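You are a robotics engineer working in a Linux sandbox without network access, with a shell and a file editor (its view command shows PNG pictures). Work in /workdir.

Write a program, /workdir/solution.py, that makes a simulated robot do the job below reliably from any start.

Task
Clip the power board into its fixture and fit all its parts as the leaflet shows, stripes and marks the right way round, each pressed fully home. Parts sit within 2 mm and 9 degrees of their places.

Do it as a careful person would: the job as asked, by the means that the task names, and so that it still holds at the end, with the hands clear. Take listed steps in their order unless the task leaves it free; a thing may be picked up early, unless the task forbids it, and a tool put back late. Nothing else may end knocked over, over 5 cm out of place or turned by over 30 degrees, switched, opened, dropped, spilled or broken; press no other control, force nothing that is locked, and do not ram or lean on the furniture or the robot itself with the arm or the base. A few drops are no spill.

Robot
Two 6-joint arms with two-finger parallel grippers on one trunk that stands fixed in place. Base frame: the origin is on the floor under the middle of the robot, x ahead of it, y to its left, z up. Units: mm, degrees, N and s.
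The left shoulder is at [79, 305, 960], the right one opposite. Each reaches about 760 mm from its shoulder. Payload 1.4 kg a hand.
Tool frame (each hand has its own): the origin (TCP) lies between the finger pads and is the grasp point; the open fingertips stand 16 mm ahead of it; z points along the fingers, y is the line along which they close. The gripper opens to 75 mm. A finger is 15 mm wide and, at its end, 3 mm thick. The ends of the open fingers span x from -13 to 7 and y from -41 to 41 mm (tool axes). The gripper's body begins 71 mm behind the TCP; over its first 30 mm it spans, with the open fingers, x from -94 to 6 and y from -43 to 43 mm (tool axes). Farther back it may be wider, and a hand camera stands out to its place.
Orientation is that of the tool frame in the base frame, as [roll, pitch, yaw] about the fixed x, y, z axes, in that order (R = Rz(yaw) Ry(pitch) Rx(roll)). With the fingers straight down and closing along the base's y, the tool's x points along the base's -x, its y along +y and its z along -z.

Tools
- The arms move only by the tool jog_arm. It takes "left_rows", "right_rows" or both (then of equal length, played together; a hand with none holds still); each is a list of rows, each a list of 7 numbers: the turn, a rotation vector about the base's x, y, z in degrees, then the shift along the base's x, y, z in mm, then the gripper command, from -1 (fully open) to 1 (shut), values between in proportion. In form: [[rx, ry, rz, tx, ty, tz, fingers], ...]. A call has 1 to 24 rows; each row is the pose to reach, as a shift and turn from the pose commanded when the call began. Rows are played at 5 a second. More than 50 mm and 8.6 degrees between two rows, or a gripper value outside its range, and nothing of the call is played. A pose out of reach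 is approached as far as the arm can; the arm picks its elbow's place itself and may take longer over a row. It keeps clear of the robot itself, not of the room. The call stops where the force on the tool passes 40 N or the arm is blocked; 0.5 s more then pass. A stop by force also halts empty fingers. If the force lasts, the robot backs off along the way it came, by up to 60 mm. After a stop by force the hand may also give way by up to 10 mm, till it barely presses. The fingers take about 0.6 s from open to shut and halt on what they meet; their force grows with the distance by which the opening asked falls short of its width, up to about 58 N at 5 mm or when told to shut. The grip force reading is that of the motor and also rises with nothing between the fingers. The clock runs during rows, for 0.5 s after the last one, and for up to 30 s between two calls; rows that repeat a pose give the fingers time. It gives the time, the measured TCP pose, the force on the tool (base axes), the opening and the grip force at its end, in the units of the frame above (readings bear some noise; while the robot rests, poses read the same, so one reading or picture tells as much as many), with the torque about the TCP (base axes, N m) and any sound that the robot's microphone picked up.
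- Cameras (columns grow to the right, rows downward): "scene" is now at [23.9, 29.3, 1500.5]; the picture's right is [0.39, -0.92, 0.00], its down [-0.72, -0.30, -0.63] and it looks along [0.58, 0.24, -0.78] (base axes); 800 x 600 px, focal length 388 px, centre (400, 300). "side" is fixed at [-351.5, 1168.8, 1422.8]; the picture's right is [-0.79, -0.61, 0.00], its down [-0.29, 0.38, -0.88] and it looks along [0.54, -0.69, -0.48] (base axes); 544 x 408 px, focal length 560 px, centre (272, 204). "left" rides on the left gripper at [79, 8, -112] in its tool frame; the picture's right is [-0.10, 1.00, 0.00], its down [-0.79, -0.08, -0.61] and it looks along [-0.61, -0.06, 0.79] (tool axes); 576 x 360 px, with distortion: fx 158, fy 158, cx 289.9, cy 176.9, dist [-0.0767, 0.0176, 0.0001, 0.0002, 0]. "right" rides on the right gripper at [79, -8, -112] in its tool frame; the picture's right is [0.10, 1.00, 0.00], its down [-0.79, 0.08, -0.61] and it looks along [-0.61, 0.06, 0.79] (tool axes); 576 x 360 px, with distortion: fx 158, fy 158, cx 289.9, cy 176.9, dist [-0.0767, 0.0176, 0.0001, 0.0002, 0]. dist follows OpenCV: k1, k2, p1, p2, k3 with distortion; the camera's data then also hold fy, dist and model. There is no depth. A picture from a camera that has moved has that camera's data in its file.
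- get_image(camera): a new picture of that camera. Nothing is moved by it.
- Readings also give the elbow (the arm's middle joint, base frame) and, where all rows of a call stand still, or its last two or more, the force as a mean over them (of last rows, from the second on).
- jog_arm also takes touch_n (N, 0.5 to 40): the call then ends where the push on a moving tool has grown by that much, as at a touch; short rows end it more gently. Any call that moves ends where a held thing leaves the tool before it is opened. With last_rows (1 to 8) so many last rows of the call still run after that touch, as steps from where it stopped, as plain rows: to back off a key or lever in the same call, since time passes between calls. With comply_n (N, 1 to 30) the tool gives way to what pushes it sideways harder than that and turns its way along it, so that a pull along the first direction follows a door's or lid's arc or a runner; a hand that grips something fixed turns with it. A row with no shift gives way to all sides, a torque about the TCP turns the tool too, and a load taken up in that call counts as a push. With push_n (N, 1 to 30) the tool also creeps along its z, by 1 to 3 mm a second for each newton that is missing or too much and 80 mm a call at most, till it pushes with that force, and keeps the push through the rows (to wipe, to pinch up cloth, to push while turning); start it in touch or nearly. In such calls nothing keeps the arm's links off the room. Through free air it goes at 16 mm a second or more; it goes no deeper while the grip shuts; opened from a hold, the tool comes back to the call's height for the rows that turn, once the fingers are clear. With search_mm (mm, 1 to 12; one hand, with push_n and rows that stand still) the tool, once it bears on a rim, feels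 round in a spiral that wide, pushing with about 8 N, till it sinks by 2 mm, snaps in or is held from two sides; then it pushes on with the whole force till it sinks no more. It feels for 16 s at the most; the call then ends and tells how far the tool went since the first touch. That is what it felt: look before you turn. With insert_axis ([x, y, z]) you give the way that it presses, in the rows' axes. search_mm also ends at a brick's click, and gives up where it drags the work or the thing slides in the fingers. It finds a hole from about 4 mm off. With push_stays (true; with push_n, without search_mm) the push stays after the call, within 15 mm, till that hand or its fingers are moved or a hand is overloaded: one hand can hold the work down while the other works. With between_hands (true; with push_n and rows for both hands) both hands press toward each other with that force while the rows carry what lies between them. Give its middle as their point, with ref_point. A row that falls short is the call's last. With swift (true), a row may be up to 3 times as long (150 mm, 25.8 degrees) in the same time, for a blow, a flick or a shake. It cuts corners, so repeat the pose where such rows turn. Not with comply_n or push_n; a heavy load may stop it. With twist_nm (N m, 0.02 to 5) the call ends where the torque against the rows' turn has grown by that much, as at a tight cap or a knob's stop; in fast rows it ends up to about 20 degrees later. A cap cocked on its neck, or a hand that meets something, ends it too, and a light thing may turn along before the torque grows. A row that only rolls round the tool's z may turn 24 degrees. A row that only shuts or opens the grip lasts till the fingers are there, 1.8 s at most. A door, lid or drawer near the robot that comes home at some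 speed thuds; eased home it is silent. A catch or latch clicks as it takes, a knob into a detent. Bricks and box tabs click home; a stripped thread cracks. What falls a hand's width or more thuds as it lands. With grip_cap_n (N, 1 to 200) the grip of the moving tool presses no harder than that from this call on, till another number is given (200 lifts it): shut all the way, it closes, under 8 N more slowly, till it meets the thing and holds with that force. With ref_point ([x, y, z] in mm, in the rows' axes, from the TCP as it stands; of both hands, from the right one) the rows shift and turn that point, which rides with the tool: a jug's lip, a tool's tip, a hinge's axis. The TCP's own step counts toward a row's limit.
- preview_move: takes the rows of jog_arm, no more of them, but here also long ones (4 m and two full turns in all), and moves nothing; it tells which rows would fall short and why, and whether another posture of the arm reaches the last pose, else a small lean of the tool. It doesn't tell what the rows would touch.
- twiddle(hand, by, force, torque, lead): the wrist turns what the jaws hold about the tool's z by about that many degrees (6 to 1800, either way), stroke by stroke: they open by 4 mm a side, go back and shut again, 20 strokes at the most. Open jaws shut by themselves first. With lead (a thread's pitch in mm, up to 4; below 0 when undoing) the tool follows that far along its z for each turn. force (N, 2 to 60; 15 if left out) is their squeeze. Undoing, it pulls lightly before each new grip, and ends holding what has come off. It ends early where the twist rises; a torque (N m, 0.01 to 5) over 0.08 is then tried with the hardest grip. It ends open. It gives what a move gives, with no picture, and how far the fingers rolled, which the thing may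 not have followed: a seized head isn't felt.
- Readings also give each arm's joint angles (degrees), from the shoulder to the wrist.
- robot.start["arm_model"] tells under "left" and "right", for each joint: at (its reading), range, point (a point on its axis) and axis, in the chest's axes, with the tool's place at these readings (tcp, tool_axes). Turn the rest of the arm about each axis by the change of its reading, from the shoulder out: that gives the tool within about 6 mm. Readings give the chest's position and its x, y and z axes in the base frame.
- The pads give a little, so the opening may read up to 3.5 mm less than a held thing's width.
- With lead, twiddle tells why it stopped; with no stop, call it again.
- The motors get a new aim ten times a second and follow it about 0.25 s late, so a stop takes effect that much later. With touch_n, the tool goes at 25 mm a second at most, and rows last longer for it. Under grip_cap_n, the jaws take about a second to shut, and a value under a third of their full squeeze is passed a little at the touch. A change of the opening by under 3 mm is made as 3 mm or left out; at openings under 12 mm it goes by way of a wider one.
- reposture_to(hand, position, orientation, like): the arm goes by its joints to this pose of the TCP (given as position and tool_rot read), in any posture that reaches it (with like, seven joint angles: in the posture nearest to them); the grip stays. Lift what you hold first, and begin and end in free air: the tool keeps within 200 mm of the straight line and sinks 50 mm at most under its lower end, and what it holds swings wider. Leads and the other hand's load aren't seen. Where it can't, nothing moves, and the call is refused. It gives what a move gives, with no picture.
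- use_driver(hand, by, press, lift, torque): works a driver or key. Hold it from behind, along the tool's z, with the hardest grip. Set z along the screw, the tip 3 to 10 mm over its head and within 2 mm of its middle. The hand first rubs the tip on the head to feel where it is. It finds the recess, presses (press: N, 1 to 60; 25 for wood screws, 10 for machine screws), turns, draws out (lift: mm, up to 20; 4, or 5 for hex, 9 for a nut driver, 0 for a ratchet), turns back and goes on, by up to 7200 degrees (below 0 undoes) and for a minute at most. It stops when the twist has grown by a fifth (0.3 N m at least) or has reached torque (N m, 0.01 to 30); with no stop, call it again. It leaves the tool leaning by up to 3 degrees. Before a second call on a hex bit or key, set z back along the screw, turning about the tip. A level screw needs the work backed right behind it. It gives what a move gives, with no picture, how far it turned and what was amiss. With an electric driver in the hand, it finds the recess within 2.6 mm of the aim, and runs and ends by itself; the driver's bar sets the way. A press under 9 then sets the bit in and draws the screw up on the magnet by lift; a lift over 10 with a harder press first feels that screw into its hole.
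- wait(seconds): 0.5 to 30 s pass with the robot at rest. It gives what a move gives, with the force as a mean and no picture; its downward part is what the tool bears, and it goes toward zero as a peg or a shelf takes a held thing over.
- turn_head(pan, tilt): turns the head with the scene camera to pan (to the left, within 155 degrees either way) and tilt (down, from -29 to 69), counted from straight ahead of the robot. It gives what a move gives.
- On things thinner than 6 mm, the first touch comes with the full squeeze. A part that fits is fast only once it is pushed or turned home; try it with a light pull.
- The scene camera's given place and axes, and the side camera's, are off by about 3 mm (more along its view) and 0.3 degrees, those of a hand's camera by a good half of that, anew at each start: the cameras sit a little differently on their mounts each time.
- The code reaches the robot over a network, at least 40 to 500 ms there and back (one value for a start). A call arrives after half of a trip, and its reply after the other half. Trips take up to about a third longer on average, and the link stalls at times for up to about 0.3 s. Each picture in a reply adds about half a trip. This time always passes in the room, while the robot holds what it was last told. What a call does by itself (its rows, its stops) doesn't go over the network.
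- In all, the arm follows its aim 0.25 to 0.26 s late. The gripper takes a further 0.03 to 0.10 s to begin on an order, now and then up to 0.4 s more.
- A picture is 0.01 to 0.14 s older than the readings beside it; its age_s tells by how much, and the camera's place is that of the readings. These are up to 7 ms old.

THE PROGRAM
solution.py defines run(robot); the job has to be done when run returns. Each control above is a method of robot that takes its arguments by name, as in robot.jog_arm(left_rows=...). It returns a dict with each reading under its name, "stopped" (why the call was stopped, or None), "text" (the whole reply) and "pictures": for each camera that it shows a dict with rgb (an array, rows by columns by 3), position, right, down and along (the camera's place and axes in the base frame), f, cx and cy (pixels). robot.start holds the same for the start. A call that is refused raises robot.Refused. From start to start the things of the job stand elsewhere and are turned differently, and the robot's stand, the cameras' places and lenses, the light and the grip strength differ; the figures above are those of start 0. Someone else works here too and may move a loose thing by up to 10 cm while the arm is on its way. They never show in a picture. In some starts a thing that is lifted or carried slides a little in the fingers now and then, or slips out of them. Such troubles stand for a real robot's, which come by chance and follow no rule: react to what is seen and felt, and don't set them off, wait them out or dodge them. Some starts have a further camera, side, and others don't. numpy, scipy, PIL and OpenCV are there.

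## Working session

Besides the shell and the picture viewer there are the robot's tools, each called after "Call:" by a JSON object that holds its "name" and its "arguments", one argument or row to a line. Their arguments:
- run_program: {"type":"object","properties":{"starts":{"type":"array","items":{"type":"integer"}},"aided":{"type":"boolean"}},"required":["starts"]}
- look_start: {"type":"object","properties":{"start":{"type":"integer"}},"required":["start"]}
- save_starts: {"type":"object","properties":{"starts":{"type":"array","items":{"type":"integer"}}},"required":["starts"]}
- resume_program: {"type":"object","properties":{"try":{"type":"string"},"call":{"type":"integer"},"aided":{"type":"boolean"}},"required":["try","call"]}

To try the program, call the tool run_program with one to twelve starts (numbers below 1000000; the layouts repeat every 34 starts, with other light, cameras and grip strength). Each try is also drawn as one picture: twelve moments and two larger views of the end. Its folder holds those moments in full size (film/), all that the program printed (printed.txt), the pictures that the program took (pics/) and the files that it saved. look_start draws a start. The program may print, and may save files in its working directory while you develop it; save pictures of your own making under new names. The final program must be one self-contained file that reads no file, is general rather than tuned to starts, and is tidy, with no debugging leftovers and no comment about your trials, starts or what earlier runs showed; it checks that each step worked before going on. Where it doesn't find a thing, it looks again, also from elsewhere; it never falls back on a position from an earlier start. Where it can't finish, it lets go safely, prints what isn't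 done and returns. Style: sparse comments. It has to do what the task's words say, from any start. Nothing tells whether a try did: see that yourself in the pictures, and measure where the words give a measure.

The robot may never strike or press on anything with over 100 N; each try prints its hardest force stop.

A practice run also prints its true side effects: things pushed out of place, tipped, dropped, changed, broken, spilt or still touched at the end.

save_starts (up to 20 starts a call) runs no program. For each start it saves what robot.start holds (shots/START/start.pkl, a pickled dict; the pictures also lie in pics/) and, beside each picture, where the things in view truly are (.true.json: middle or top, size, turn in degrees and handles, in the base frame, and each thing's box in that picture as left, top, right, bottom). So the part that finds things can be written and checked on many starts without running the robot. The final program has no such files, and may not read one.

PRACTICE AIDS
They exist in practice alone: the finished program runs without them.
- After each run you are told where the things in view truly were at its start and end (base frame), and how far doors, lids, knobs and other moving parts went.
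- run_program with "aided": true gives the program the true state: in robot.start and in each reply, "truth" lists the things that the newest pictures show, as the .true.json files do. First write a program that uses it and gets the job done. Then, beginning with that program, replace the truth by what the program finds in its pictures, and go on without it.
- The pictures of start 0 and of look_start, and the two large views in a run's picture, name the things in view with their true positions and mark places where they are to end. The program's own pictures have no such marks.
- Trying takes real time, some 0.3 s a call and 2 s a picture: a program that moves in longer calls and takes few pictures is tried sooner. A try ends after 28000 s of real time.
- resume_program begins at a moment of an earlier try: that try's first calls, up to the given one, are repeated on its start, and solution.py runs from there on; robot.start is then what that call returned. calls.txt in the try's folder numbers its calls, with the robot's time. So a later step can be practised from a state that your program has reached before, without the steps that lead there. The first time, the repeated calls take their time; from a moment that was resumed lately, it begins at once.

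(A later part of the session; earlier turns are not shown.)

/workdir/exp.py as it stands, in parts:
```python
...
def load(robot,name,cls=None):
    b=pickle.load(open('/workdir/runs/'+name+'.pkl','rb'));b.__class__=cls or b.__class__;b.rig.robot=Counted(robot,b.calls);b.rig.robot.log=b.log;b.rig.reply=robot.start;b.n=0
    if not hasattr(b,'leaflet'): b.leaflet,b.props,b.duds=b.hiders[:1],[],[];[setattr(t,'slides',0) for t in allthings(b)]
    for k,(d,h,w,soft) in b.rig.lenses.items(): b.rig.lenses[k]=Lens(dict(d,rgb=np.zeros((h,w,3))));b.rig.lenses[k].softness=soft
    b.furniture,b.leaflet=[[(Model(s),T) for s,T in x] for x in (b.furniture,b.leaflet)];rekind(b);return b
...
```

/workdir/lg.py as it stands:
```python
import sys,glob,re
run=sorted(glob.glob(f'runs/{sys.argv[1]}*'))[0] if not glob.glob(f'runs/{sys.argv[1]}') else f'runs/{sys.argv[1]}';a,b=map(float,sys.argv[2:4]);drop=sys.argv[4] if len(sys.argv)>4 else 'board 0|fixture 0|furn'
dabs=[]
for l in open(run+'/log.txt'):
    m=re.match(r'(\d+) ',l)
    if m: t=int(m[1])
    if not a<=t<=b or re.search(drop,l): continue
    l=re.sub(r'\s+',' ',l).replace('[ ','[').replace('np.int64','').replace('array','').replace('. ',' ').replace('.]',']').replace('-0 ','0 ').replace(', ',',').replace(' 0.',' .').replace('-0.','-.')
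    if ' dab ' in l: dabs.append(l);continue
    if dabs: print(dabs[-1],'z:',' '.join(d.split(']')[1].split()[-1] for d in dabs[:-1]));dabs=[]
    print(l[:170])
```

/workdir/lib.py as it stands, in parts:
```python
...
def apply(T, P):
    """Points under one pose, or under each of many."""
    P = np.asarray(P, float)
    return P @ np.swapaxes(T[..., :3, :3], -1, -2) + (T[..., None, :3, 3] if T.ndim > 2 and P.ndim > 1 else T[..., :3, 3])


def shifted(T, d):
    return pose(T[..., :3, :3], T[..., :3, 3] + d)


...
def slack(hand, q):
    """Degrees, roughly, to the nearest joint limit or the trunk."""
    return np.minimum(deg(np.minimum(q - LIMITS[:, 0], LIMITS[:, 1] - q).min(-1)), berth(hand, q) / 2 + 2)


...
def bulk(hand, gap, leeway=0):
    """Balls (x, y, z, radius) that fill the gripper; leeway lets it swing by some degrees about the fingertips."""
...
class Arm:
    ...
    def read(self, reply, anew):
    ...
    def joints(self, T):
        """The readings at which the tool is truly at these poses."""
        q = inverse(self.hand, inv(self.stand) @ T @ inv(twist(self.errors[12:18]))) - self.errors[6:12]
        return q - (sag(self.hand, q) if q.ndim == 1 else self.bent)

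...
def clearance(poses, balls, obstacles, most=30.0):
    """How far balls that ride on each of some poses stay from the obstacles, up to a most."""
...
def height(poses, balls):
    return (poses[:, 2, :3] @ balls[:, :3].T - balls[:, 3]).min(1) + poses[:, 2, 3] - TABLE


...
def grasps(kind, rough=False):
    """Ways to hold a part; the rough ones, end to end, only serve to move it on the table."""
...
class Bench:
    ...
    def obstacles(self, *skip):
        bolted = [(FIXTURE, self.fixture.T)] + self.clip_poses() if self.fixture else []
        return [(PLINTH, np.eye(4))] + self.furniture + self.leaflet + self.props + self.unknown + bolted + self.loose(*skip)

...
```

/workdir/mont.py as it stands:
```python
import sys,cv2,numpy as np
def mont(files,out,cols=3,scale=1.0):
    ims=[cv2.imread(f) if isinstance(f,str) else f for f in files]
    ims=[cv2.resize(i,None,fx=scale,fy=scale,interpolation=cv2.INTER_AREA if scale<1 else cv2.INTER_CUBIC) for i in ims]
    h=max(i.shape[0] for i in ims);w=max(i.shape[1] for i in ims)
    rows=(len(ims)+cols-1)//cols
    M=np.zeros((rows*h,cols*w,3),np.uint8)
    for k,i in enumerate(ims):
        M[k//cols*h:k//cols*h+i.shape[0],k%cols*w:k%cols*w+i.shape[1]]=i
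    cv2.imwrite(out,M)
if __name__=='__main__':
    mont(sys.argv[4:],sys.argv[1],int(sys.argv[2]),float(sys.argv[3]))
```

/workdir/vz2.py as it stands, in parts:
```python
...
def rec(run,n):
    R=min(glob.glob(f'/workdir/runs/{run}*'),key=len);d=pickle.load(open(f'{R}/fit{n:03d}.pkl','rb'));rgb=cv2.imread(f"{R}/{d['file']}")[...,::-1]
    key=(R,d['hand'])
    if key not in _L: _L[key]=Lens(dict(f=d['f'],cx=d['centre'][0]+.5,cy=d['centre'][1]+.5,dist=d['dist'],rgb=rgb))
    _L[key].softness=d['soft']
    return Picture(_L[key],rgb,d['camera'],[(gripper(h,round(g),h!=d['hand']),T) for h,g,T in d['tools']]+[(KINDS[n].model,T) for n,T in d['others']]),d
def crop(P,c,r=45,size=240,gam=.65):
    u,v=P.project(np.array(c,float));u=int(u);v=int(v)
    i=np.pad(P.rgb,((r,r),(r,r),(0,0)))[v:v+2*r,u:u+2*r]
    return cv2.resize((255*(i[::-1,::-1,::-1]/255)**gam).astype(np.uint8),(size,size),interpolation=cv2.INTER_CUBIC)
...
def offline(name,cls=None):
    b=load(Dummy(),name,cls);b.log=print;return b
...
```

```bash
cd /workdir && sed -n 258,272p runs/040_start3/log.txt | cut -c1-110; python lg.py 040_start25 2420 2560 'furn|weigh|fixture| see ' | cut -c1-130 | head -24; grep -B4 -A1 -m2 "no clear way" runs/040_start{0,17,22,3}/log.txt | cut -c15-150 | head -40
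```

```text
803 == 10 fit the choke call 387 cpu 185 MB 264
806   see 150 l choke 0.79 367 0.84 [ 0  0 -2  0 -1  0] |T 0 0 1 y-0 t0
806 plan choke 0.37 left (np.int64(15), array([  1.9,   0. ,  24.5, 180. ,   0. ,  -3.1]))
813   see 151 l choke 0.29 -81 0.68 [0 0 0 0 0 0] |T 0 0 1 y-0 t0
813   see 152 l choke 0.35 -68 0.65 [0 0 0 0 0 0] |T 0 0 1 y-0 t0
815   see 153 l choke 0.55 156 0.81 [-1  0  0  0  2  0] |T 0 1 1 y-0 t2
815 plan choke 0.38 left (np.int64(15), array([  3.3,   0. ,  24.9, 178.4,   0. , -24.1]))
818   see 154 l choke 0.39 15 0.75 [0 0 0 0 0 0] |T 0 1 1 y-0 t2
818   see 155 l choke 0.58 10 0.7 [0 0 0 0 0 0] |T 0 1 1 y-0 t2
823   see 156 l choke 0.79 351 0.83 [ 1  0 -1  0 -3  0] |T 0 0 1 y-0 t1
823 plan choke 0.37 left (np.int64(15), array([  1.9,   0. ,  24.5, 180. ,   0. ,  -3.1]))
829   see 157 l choke 0.35 -56 0.72 [0 0 0 0 0 0] |T 0 0 1 y-0 t1
829   see 158 l choke 0.4 -47 0.7 [0 0 0 0 0 0] |T 0 0 1 y-0 t1
832   see 159 l choke 0.54 145 0.81 [-1  0  0  0  2  0] |T 0 1 1 y-0 t1
832 plan choke 0.37 left (np.int64(15), array([  1.9,   0. ,  24.5, 180. ,   0. ,  -3.1]))
2428 dab 23 [-.9 -.8] [1 -.2 6.1] 12.0  z: 4.7 4.8 5.9
2430 TROUBLE the large capacitor doesn't go in 
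2455 gauged [-5.4 -.5 39.8 -166.4 -10.5 -62.4] moved [-.5 .2 .6 .3 .8 -12.2] 
2455 plan large capacitor inf 2.66 None 
2472 shift 2.28 
2485 gauged [-5.4 .2 39.6 168.2 -.5 63.4] moved [-.2 -.2 .2 -.4 .2 7.4] 
2485 plan large capacitor inf 2.7 None 
2485 TROUBLE the right arm has no clear way 
2485 TROUBLE the right arm has no clear way 
2485 plan large capacitor inf 2.7 None 
2485 TROUBLE the right arm has no clear way 
2485 plan large capacitor inf 2.75 None 
2485 TROUBLE the right arm has no clear way 
2485 TROUBLE the right arm has no clear way 
2485 plan large capacitor inf 2.64 None 
2485 TROUBLE the right arm has no clear way 
2485 FAILED the right arm has no clear way 
2485 == 20 fit the large capacitor call 1204 cpu 524 MB 391 
2485 plan large capacitor .73 inf None 
2485 TROUBLE the right arm has no clear way 
2485 plan large capacitor .73 inf None 
2485 TROUBLE the right arm has no clear way 
2485 TROUBLE the right arm has no clear way 
2485 plan large capacitor .73 inf None 
0/log.txt-2908   dab 22 [-1. -0.] [1.1 0.6 3.9] 0.0
0/log.txt-2911   dab 23 [ 0.3 -2.6] [1.9 0.2 4.3] 12.0
0/log.txt-2913 TROUBLE the large capacitor doesn't go in
0/log.txt-2917   !! ['right hand out of reach, approached as far as the arm can: row 6 (row 6: the arm would meet the other arm; short b
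0/log.txt:2920 TROUBLE the right arm has no clear way
0/log.txt-2939   weigh 12 [(0, 0, 265), (3, -15, 217), (9, -15, 215), (11, -5, 204)]

17/log.txt-2018   see 382 l four-way  0.91 188 0.97 [0 0 0 0 0 0] |T 1 0 -0 y1 t1
17/log.txt-2021   see 383 l board 0.73 3732 0.78 
17/log.txt-2021   see 384 l four-way  0.91 202 0.96 [0 0 0 0 0 0] |T 1 0 -0 y1 t1
17/log.txt-2028   seize left True 12.9 14 [-0.  -0.   0.  -0.2  0.   0. ]
17/log.txt:2041 TROUBLE the right arm has no clear way
17/log.txt-2050   see 385 r board 0.77 3751 0.79 

17/log.txt-3627   see 694 r large cap 0.72 153 0.7 [-3  0 -1 -1  1 16] |T 0 -2 -1 y1 t1
17/log.txt-3627   see 695 l large cap 0.96 373 0.62 [3 2 0 0 0 0] |T 3 -4 -0 y1 t1
17/log.txt-3627   see 696 l large cap 0.96 370 0.62 [3 2 0 0 0 0] |T 3 -4 -0 y1 t1
17/log.txt-3633   !! ['right hand out of reach, approached as far as the arm can: row 1 (row 1: the arm would meet the other arm; short 
17/log.txt:3635 TROUBLE the right arm has no clear way
17/log.txt-3636 plan large capacitor 0.14 inf None

22/log.txt-911   see 155 r board 0.44 -566 0.36 
22/log.txt-911   see 156 r fuse 0.79 199 0.95 [ 0  0  1 15  1  0] |T 1 -0 -0 y0 t14
22/log.txt-911   see 157 l fuse 0.47 28 0.67 [ 0  2  0 -2  0 -1] |T 0 1 -2 y-0 t16
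22/log.txt-911   see 158 l fuse 0.52 29 0.7 [ 0  2  0 -2  0 -1] |T 0 1 -2 y-0 t16
22/log.txt:918 TROUBLE the right arm has no clear way
22/log.txt-920 plan fuse 0.54 inf None

22/log.txt-2445   see 480 r regulator 0.44 -35 0.74 [0 0 0 0 0 0] |T 1 -3 -1 y176 t10
22/log.txt-2445   see 481 r regulator 0.46 -29 0.78 [0 0 0 0 0 0] |T 1 -3 -1 y176 t10
22/log.txt-2445   see 482 l regulator 0.58 202 0.92 [ 1 -2 -1 -2 -2 -1] |T 0 -2 0 y-179 t13
22/log.txt-2445   see 483 l regulator 0.61 205 0.93 [ 1 -2 -1 -2 -2 -1] |T 0 -2 0 y-179 t13
22/log.txt:2455 TROUBLE the right arm has no clear way
22/log.txt-2459 plan regulator inf 2.79 None

3/log.txt-2152   gauged [  -4.3   -0.1    8.8   -8.1   -0.9 -179.8] moved [ 0.3  0.2  0.1  0.6 -0.1 -0.1]
3/log.txt-2152 plan transformer inf 1.35 None
3/log.txt-2161 TROUBLE the left hand doesn't get to where it should
3/log.txt-2161 plan transformer inf 1.34 None
3/log.txt:2163 TROUBLE the right arm has no clear way
```

```bash
cd /workdir && cat > t62.py <<'E'
from vz2 import *
b=offline('040_start13/state92');part=b.board;G=grasps(part.kind);print(len(G),b.fixture.T[:3,3],apply(part.T,(*HOLDER,4)))
for arm in b.arms.values():
    W=part.T@G.T;down=W[:,2,1:3]
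    ok=(np.abs(down[:,0])<.45)&(down[:,1]<-.2)
    s=slack(arm.hand,arm.joints(W));s2=slack(arm.hand,arm.joints(shifted(W,25*UP)))+2
    k=np.flatnonzero(ok&(s>0));print(arm.hand,ok.sum(),len(k),s[ok].max(),arm.errors[:3])
    for i in k[np.argsort(down[k,1])][:6]:
        balls=bulk(arm.hand,G.width[i]+13,0)
        print(G.width[i],down[i]*10,round(s[i],1),round(s2[i],1),height(W[i][None],balls),[round(float(clearance(W[i][None],balls,[o])[0])) for o in b.obstacles(part)],clearance(W[i][None],balls,[(part.model,part.T)]))
E
python t62.py; rm -f v/*; python - <<'E'
import cv2,pickle
from mont import mont
ims=[]
for n in (38,39):
    d=pickle.load(open(f'runs/040_start13/fit{n:03d}.pkl','rb'));i=cv2.imread('runs/040_start13/'+d['file'])[::-1,::-1].copy();ims.append(i)
ims+=[cv2.imread(f'runs/040_start3/fit{n}.jpg') for n in (151,153)]
mont(ims,'v/a.png',2,.8)
E
```

```text
1768 [ 510.1 -283.9  751.1] [725.9  23.7 756.1]
left 1607 49 37.686313370366264 [20.4  1.3  9.1]
44 [-0.  -6.3] 0.2 2.7 [10.2] [30, 30, 7, 13, 30, 3, 30, 30, 30, 30, 30, 30, 30, 30, 30, 30, 30, 30, 30, 30, 30, 30, 30, 30, 30, 30, 30, 30] [-0.5]
44 [-0.  -6.1] 0.2 2.9 [12.9] [30, 30, 5, 12, 30, 4, 30, 30, 30, 30, 30, 30, 30, 30, 30, 30, 30, 30, 30, 30, 30, 30, 30, 30, 30, 30, 30, 30] [1.1]
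44 [-0.  -6.1] 2.7 5.3 [12.5] [30, 30, 4, 12, 30, 4, 30, 30, 30, 30, 30, 30, 30, 30, 30, 30, 30, 30, 30, 30, 30, 30, 30, 30, 30, 30, 30, 30] [1.]
44 [-0.  -5.9] 6.5 9.2 [10.4] [30, 30, 1, 12, 30, 4, 30, 30, 30, 30, 30, 30, 30, 30, 30, 30, 30, 30, 30, 30, 30, 30, 30, 30, 30, 30, 30, 30] [1.]
44 [-0.  -5.9] 9.4 12.2 [8.7] [30, 30, 0, 12, 30, 3, 30, 30, 30, 30, 30, 30, 30, 30, 30, 30, 30, 30, 30, 30, 30, 30, 30, 30, 30, 30, 30, 30] [0.]
44 [-0.  -5.9] 8.9 11.7 [9.1] [30, 30, 0, 12, 30, 4, 30, 30, 30, 30, 30, 30, 30, 30, 30, 30, 30, 30, 30, 30, 30, 30, 30, 30, 30, 30, 30, 30] [0.7]
right 1607 0 -15.29547900129401 [10.9 -0.1  2.5]
```

View /workdir/v/a.png

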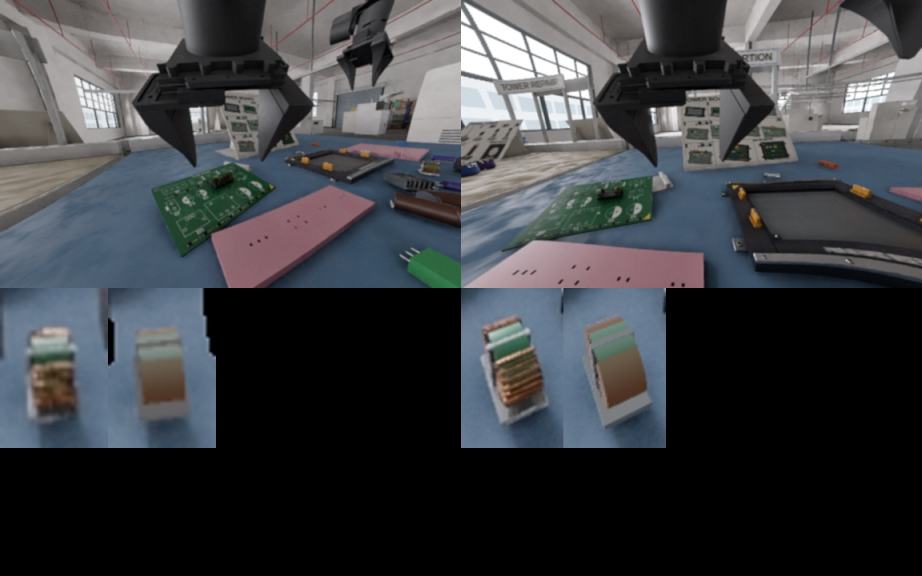

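```bash
cd /workdir && ls runs/040_start0/pics | head -6; ls runs/040_start0/pics | wc -l; head -c 600 runs/040_start0/calls.txt; ls runs/040_start0/pics | tail -3; du -sh runs; df -h /workdir | tail -1; python lg.py 040_start25 1395 1560 'board 0|weigh' | cut -c1-120 | tail -42
```

```text
000_left.json
000_left.png
000_right.json
000_right.png
000_scene.json
000_scene.png
922
1 3.2 s jog_arm
2 6.4 s jog_arm
3 7.8 s turn_head
4 8.0 s get_image
5 20.0 s jog_arm
6 20.2 s get_image
7 20.8 s get_image
8 24.5 s jog_arm
9 24.7 s get_image
10 28.3 s jog_arm
11 28.5 s get_image
12 31.0 s jog_arm
13 31.2 s get_image
14 36.4 s jog_arm
15 36.6 s get_image
16 39.4 s jog_arm
17 39.6 s get_image
18 42.0 s jog_arm
19 42.2 s get_image
20 47.6 s jog_arm
21 53.4 s jog_arm
22 54.3 s jog_arm
23 54.5 s get_image
24 55.1 s get_image
25 57.2 s jog_arm
26 57.5 s get_image
27 59.9 s jog_arm
28 60.1 s get_image
29 63.5 s jog_arm
30 63.7 s get_image
31 65.8 s jog_arm
32 66.0 s get_image
33 68989_left.png
991_left.json
991_left.png
4.0G	runs
/dev/vda        252G  5.7G   76G   7% /
1441 == 12 fit the small capacitor call 629 cpu 420 MB 258 
1447 see 247 r small cap .78 219 .81 [1 1 2 1 -1 4] |T -1 -4 1 y-1 t0 
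1447 plan small capacitor 4.28 right ((16),([-1.1,14.2,6.6,85.3,-78.9,63.2])) 
1454 see 248 r small cap .58 18 .58 [-2 1 0 0 2 1] |T -3 -2 1 y1 t-1 
1456 see 249 r small cap .52 18 .39 [0 0 0 0 0 1] |T -3 -2 1 y1 t-1 
1461 seize right True 14.4 16 [0.5 0 0 0 .1 0 ] 
1478 see 252 l small cap .8 242 .91 [0 1 -1 2 0 -8] |T 0 -1 0 y-4 t1 
1478 see 253 r small cap .88 113 .69 [0 0 0 0 0 0] |T 0 -1 0 y-3 t1 
1478 see 254 r small cap .87 100 .69 [0 0 0 0 0 0] |T 0 -1 0 y-3 t1 
1485 see 257 l small cap .72 228 .92 [0 0 0 -1 0 0] |T 0 0 0 y-3 t0 
1485 see 258 r small cap .93 175 .7 [0 0 0 0 0 0] |T 0 0 0 y-3 t0 
1485 see 259 r small cap .94 182 .7 [0 0 0 0 0 0] |T 0 0 0 y-3 t0 
1485 gauged [-3.4 15.4 7.1 91.1 -72.6 68.9] moved [0 .2 -.8 1.3 -.1 -8.2] 
1485 plan small capacitor inf 2.57 None 
1492 see 261 r small cap .93 173 .69 |T 1 0 0 y-4 t1 
1492 see 262 r small cap .93 172 .69 |T 1 0 0 y-4 t1 
1492 shift .18 
1492 see 264 l small cap .92 125 .92 [0 0 0 0 0 0] |T 1 0 -1 y-3 t1 
1494 see 266 l small cap .89 169 .89 [0 0 0 0 0 0] |T 1 0 0 y-3 t1 
1496 see 268 l small cap .95 212 .89 [0 0 0 0 0 0] |T 1 0 0 y-3 t1 
1502 seize left True 14.4 16 [0 0 .1 0 -.1 .1] 
1510 see 271 r small cap .83 148 .84 [0 0 1 0 0 5] |T 1 0 0 y0 t1 
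1510 see 272 l small cap .64 5 .89 [0 0 -1 1 0 0] |T 1 0 0 y0 t1 
1510 see 273 l small cap .66 10 .89 [0 0 -1 1 0 0] |T 1 0 0 y0 t1 
1510 gauged [8.2 1.4 29.5 161.2 12.5 -69.2] moved [-.5 .1 -.3 .5 .6 4.9] 
1510 plan small capacitor .16 inf None 
1520 see 275 l small cap .84 54 .92 |T 1 -1 0 y1 t-1 
1520 see 276 l small cap .87 40 .94 |T 1 -1 0 y1 t-1 
1520 shift 1.13 
1528 dab 0 [0.8 4.2] [-1.6 .7 -.5] .0  z: 5.1 3.5
1532 !! ['stopped in row 9 (left hand): the arm was blocked; the commanded pose is now the measured one'] 
1535 press 31 [-1 1.5 -.1] [60.5 -9.4 -1.5] 
1536 press 0 [-.7 -.1 2.3] [59.7 -9.4 -2 ] 
1538 pull .93 [([1.9,-2.2,-1.5])] 
1542 !! ['stopped in row 9 (left hand): the arm was blocked; the commanded pose is now the measured one'] 
1545 press 31 [0.5 .7 .9] [58.9 -9.2 -2.6] 
1546 press 0 [-1.4 .6 3.6] [58.2 -9 -2.7] 
1549 see 279 l small cap .89 61 .89 [0 0 0 -1 1 0] |T 1 0 0 y-1 t1 
1549 sits True [-.1 -.3 .3 -.6 .9 -.1] (51,41) 
1549 == 13 fit the relay call 692 cpu 431 MB 258 
1558 see 280 r relay .86 162 .9 [3 1 -2 2 -8 -1] |T 1 -1 -2 y-1 t6 
1558 plan relay inf None None 
```

```bash
cd /workdir && rm -f v/*; cat > tl.py <<'E'
# tl.py RUN x y r n0 n1 count : crops of a board place over time
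from vz2 import *
run=sys.argv[1];x,y,r,n0,n1,count=map(int,sys.argv[2:8]);R=glob.glob(f'runs/{run}')[0];out=[]
for n in range(n0,n1):
    if not os.path.exists(f:=f'{R}/fit{n:03d}.pkl'): continue
    d=pickle.load(open(f,'rb'))
    if d['name']=='board' and d['match']>.5:
        c=apply(d['T'],(x,y,12));P=apply(inv(d['camera']),c)
        if P[2]<190 and abs(P[0])<P[2] and abs(P[1])<.8*P[2]: out.append((n,c,P[2]))
ims=[]
for k in sorted(set(np.linspace(0,len(out)-1,count).astype(int))):
    n,c,far=out[k];i=crop(rec(run,n)[0],c,int(158*r/far),200,.7);cv2.putText(i,f'{n}',(2,12),0,.45,(0,255,255),1);ims.append(i)
mont(ims,'v/'+(sys.argv[8:]+['a'])[0]+'.png',5,1)
E
python tl.py 040_start25 40 -7 45 244 400 15
```

```text
(no output)
```

View /workdir/v/a.png

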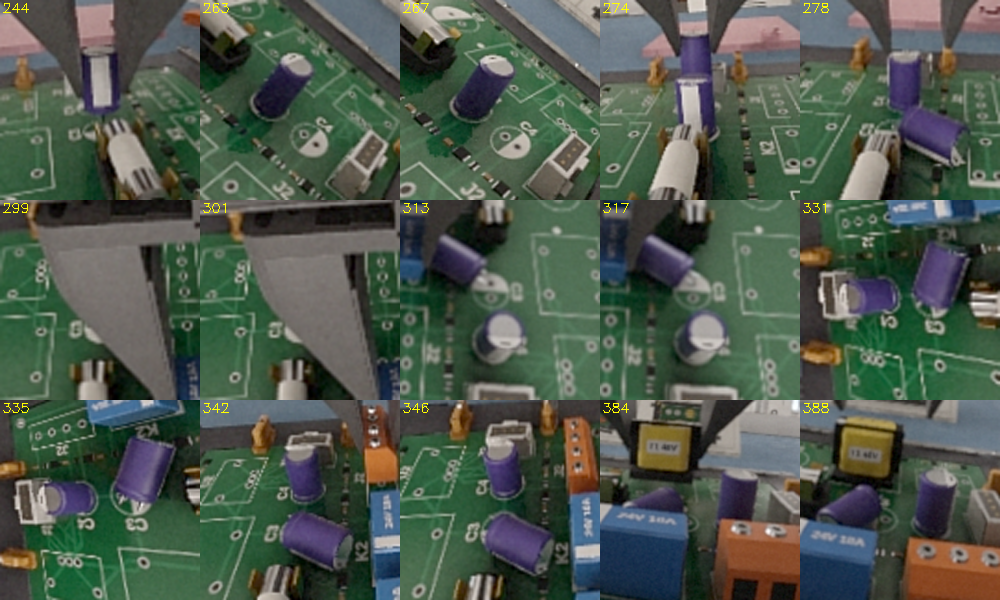

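```bash
cd /workdir && cat > st.py <<'E'
import sys,glob,re,collections
D=collections.defaultdict(list)
for run in sorted(glob.glob(f'runs/{sys.argv[1]}*')):
    L=open(run+'/log.txt').read().split('\n')
    for a,b in zip(L,L[1:]):
        if ' sits ' in b:
            m=re.search(r'see (\d+) . (.*?) (-?[\d.]+) (-?\d+) .*?(\|T .*)?$',a);w=re.search(r'\((.*)\)',b)[1].replace(' ','')
            D[m[2]].append(f"{run.split('start')[1]}:{m[1]}{'+' if 'True' in b else '-'}[{(m[5] or '')[3:]}]{w}")
for k,v in D.items(): print(k,*v)
E
python st.py 040
```

```text
header 0:120+[1 -0 -1 y-1 t1]271,256 17:92-[2 -3 1 y-23 t-5]56,108 17:94-[4 -3 -4 y-20 t-7]-15,-113 17:96-[2 -3 -0 y-25 t-5]-457,-397 17:145+[1 -0 -0 y-0 t1]303,283 22:130-[4 1 -0 y-10 t-4]-100,-97 22:132-[4 1 -4 y-10 t-17]-342,-422 22:134-[4 -0 -4 y-6 t-9]115,37 22:151+[2 1 -1 y1 t0]337,306 24:169+[-1 1 1 y-1 t2]273,265 25:143+[1 0 -1 y0 t2]243,246 3:103-[2 -2 1 y-15 t-15]42,-20 3:105-[3 -2 -5 y-16 t-10]-35,-91 3:107-[2 -3 -2 y-15 t-11]78,89 3:129+[1 1 -1 y0 t2]224,184
fuse 0:145+[0 -0 -1 y0 t-60]177,177 17:176+[1 -0 0 y-179 t-23]148,148 22:173-[1 -1 -1 y180 t4]166,166 22:175+[1 -1 -2 y179 t1]350,350 25:186+[1 1 0 y-180 t0]177,177 3:149+[0 0 -0 y-180 t-118]178,178
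choke 0:160+[-0 0 -1 y-177 t4]140,140 17:205-[0 -2 -2 y-1 t13]23,23 17:207+[0 -2 -1 y1 t3]303,303 22:189+[0 1 -0 y1 t2]146,146 25:199+[0 1 1 y-180 t2]75,75 3:248+[0 1 -1 y-177 t3]160,160
small cap 0:184+[-1 0 -1 y1 t1]201,79 0:229-[1 -1 -1 y-1 t0]-40,-30 0:231+[-0 -1 -0 y3 t4]212,116 17:257+[2 -2 1 y-2 t2]164,25 17:288-[-2 -26 0 y179 t0]-79,-45 17:290-[-2 -26 -0 y179 t0]-178,-204 17:292-[-2 -26 -0 y179 t0]-248,-326 17:333+[2 -1 -0 y-0 t1]33,11 22:255+[3 -0 0 y1 t-2]108,1 22:281+[1 0 -1 y-0 t2]91,46 24:977+[-1 -0 0 y2 t3]74,49 24:1026+[-1 1 -1 y-6 t2]50,37 25:246+[1 -0 -1 y7 t2]180,52 25:279+[1 -0 -0 y-1 t1]51,41 3:290+[1 -1 1 y5 t4]163,56 3:321+[1 -1 -1 y-1 t2]69,44
relay 0:268+[2 -1 -0 y1 t3]213,84 0:287+[1 -0 -0 y-1 t2]130,78 17:346+[1 -1 -1 y0 t2]130,23 17:367+[2 0 -0 y1 t2]192,85 22:307+[1 1 -1 y-1 t1]115,40 22:319+[2 -1 0 y-0 t3]92,53 25:304+[0 0 -0 y-0 t5]232,105 25:319+[1 -0 -1 y1 t4]144,41 3:334+[1 -0 -1 y1 t2]236,122 3:348+[1 0 1 y-0 t3]71,66
four-way  0:311+[1 -0 -0 y1 t3]252,118 17:395+[1 -0 -0 y-0 t2]254,150 22:348+[1 -0 -0 y0 t2]299,134 25:347+[-0 0 -0 y0 t2]297,102 3:374+[1 -0 -0 y0 t2]208,58
three-way 0:339+[1 0 -0 y0 t3]93,34 17:423+[1 -1 -0 y-0 t1]102,38 22:394-[1 -0 0 y-0 t0]70,-49 22:396+[1 -0 0 y1 t1]263,152 25:372+[1 -1 -0 y-0 t3]86,47 3:404+[0 0 0 y-1 t3]42,14
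transform 0:363+[1 1 1 y2 t4]381,279 17:437+[1 -2 1 y1 t1]830,758 22:410+[2 -0 1 y1 t0]648,604 25:389+[1 0 1 y1 t0]411,400
regulator 0:405+[-0 -1 1 y0 t1]75,-71 17:465+[1 -0 2 y-0 t2]92,-94 22:516-[-3 11 -5 y176 t-180]-63,-135 22:518-[-3 11 -5 y176 t-180]-695,-907 22:520-[-3 11 -5 y176 t-180]-459,-409 22:533-[3 -3 -1 y-179 t-178]130,99 22:535-[5 -3 -2 y179 t-179]-312,-406 22:537-[4 -3 -9 y180 t-177]905,-154 22:589+[2 -1 0 y-0 t2]171,-108 25:424+[-0 0 0 y1 t2]133,-103 3:480+[1 -1 1 y-2 t3]226,-228
large cap 17:596-[-13 23 6 y-152 t-90]-96,-143 17:598-[-12 22 6 y-152 t-90]-304,-328 17:600-[-12 21 6 y-152 t-90]-308,-294
```

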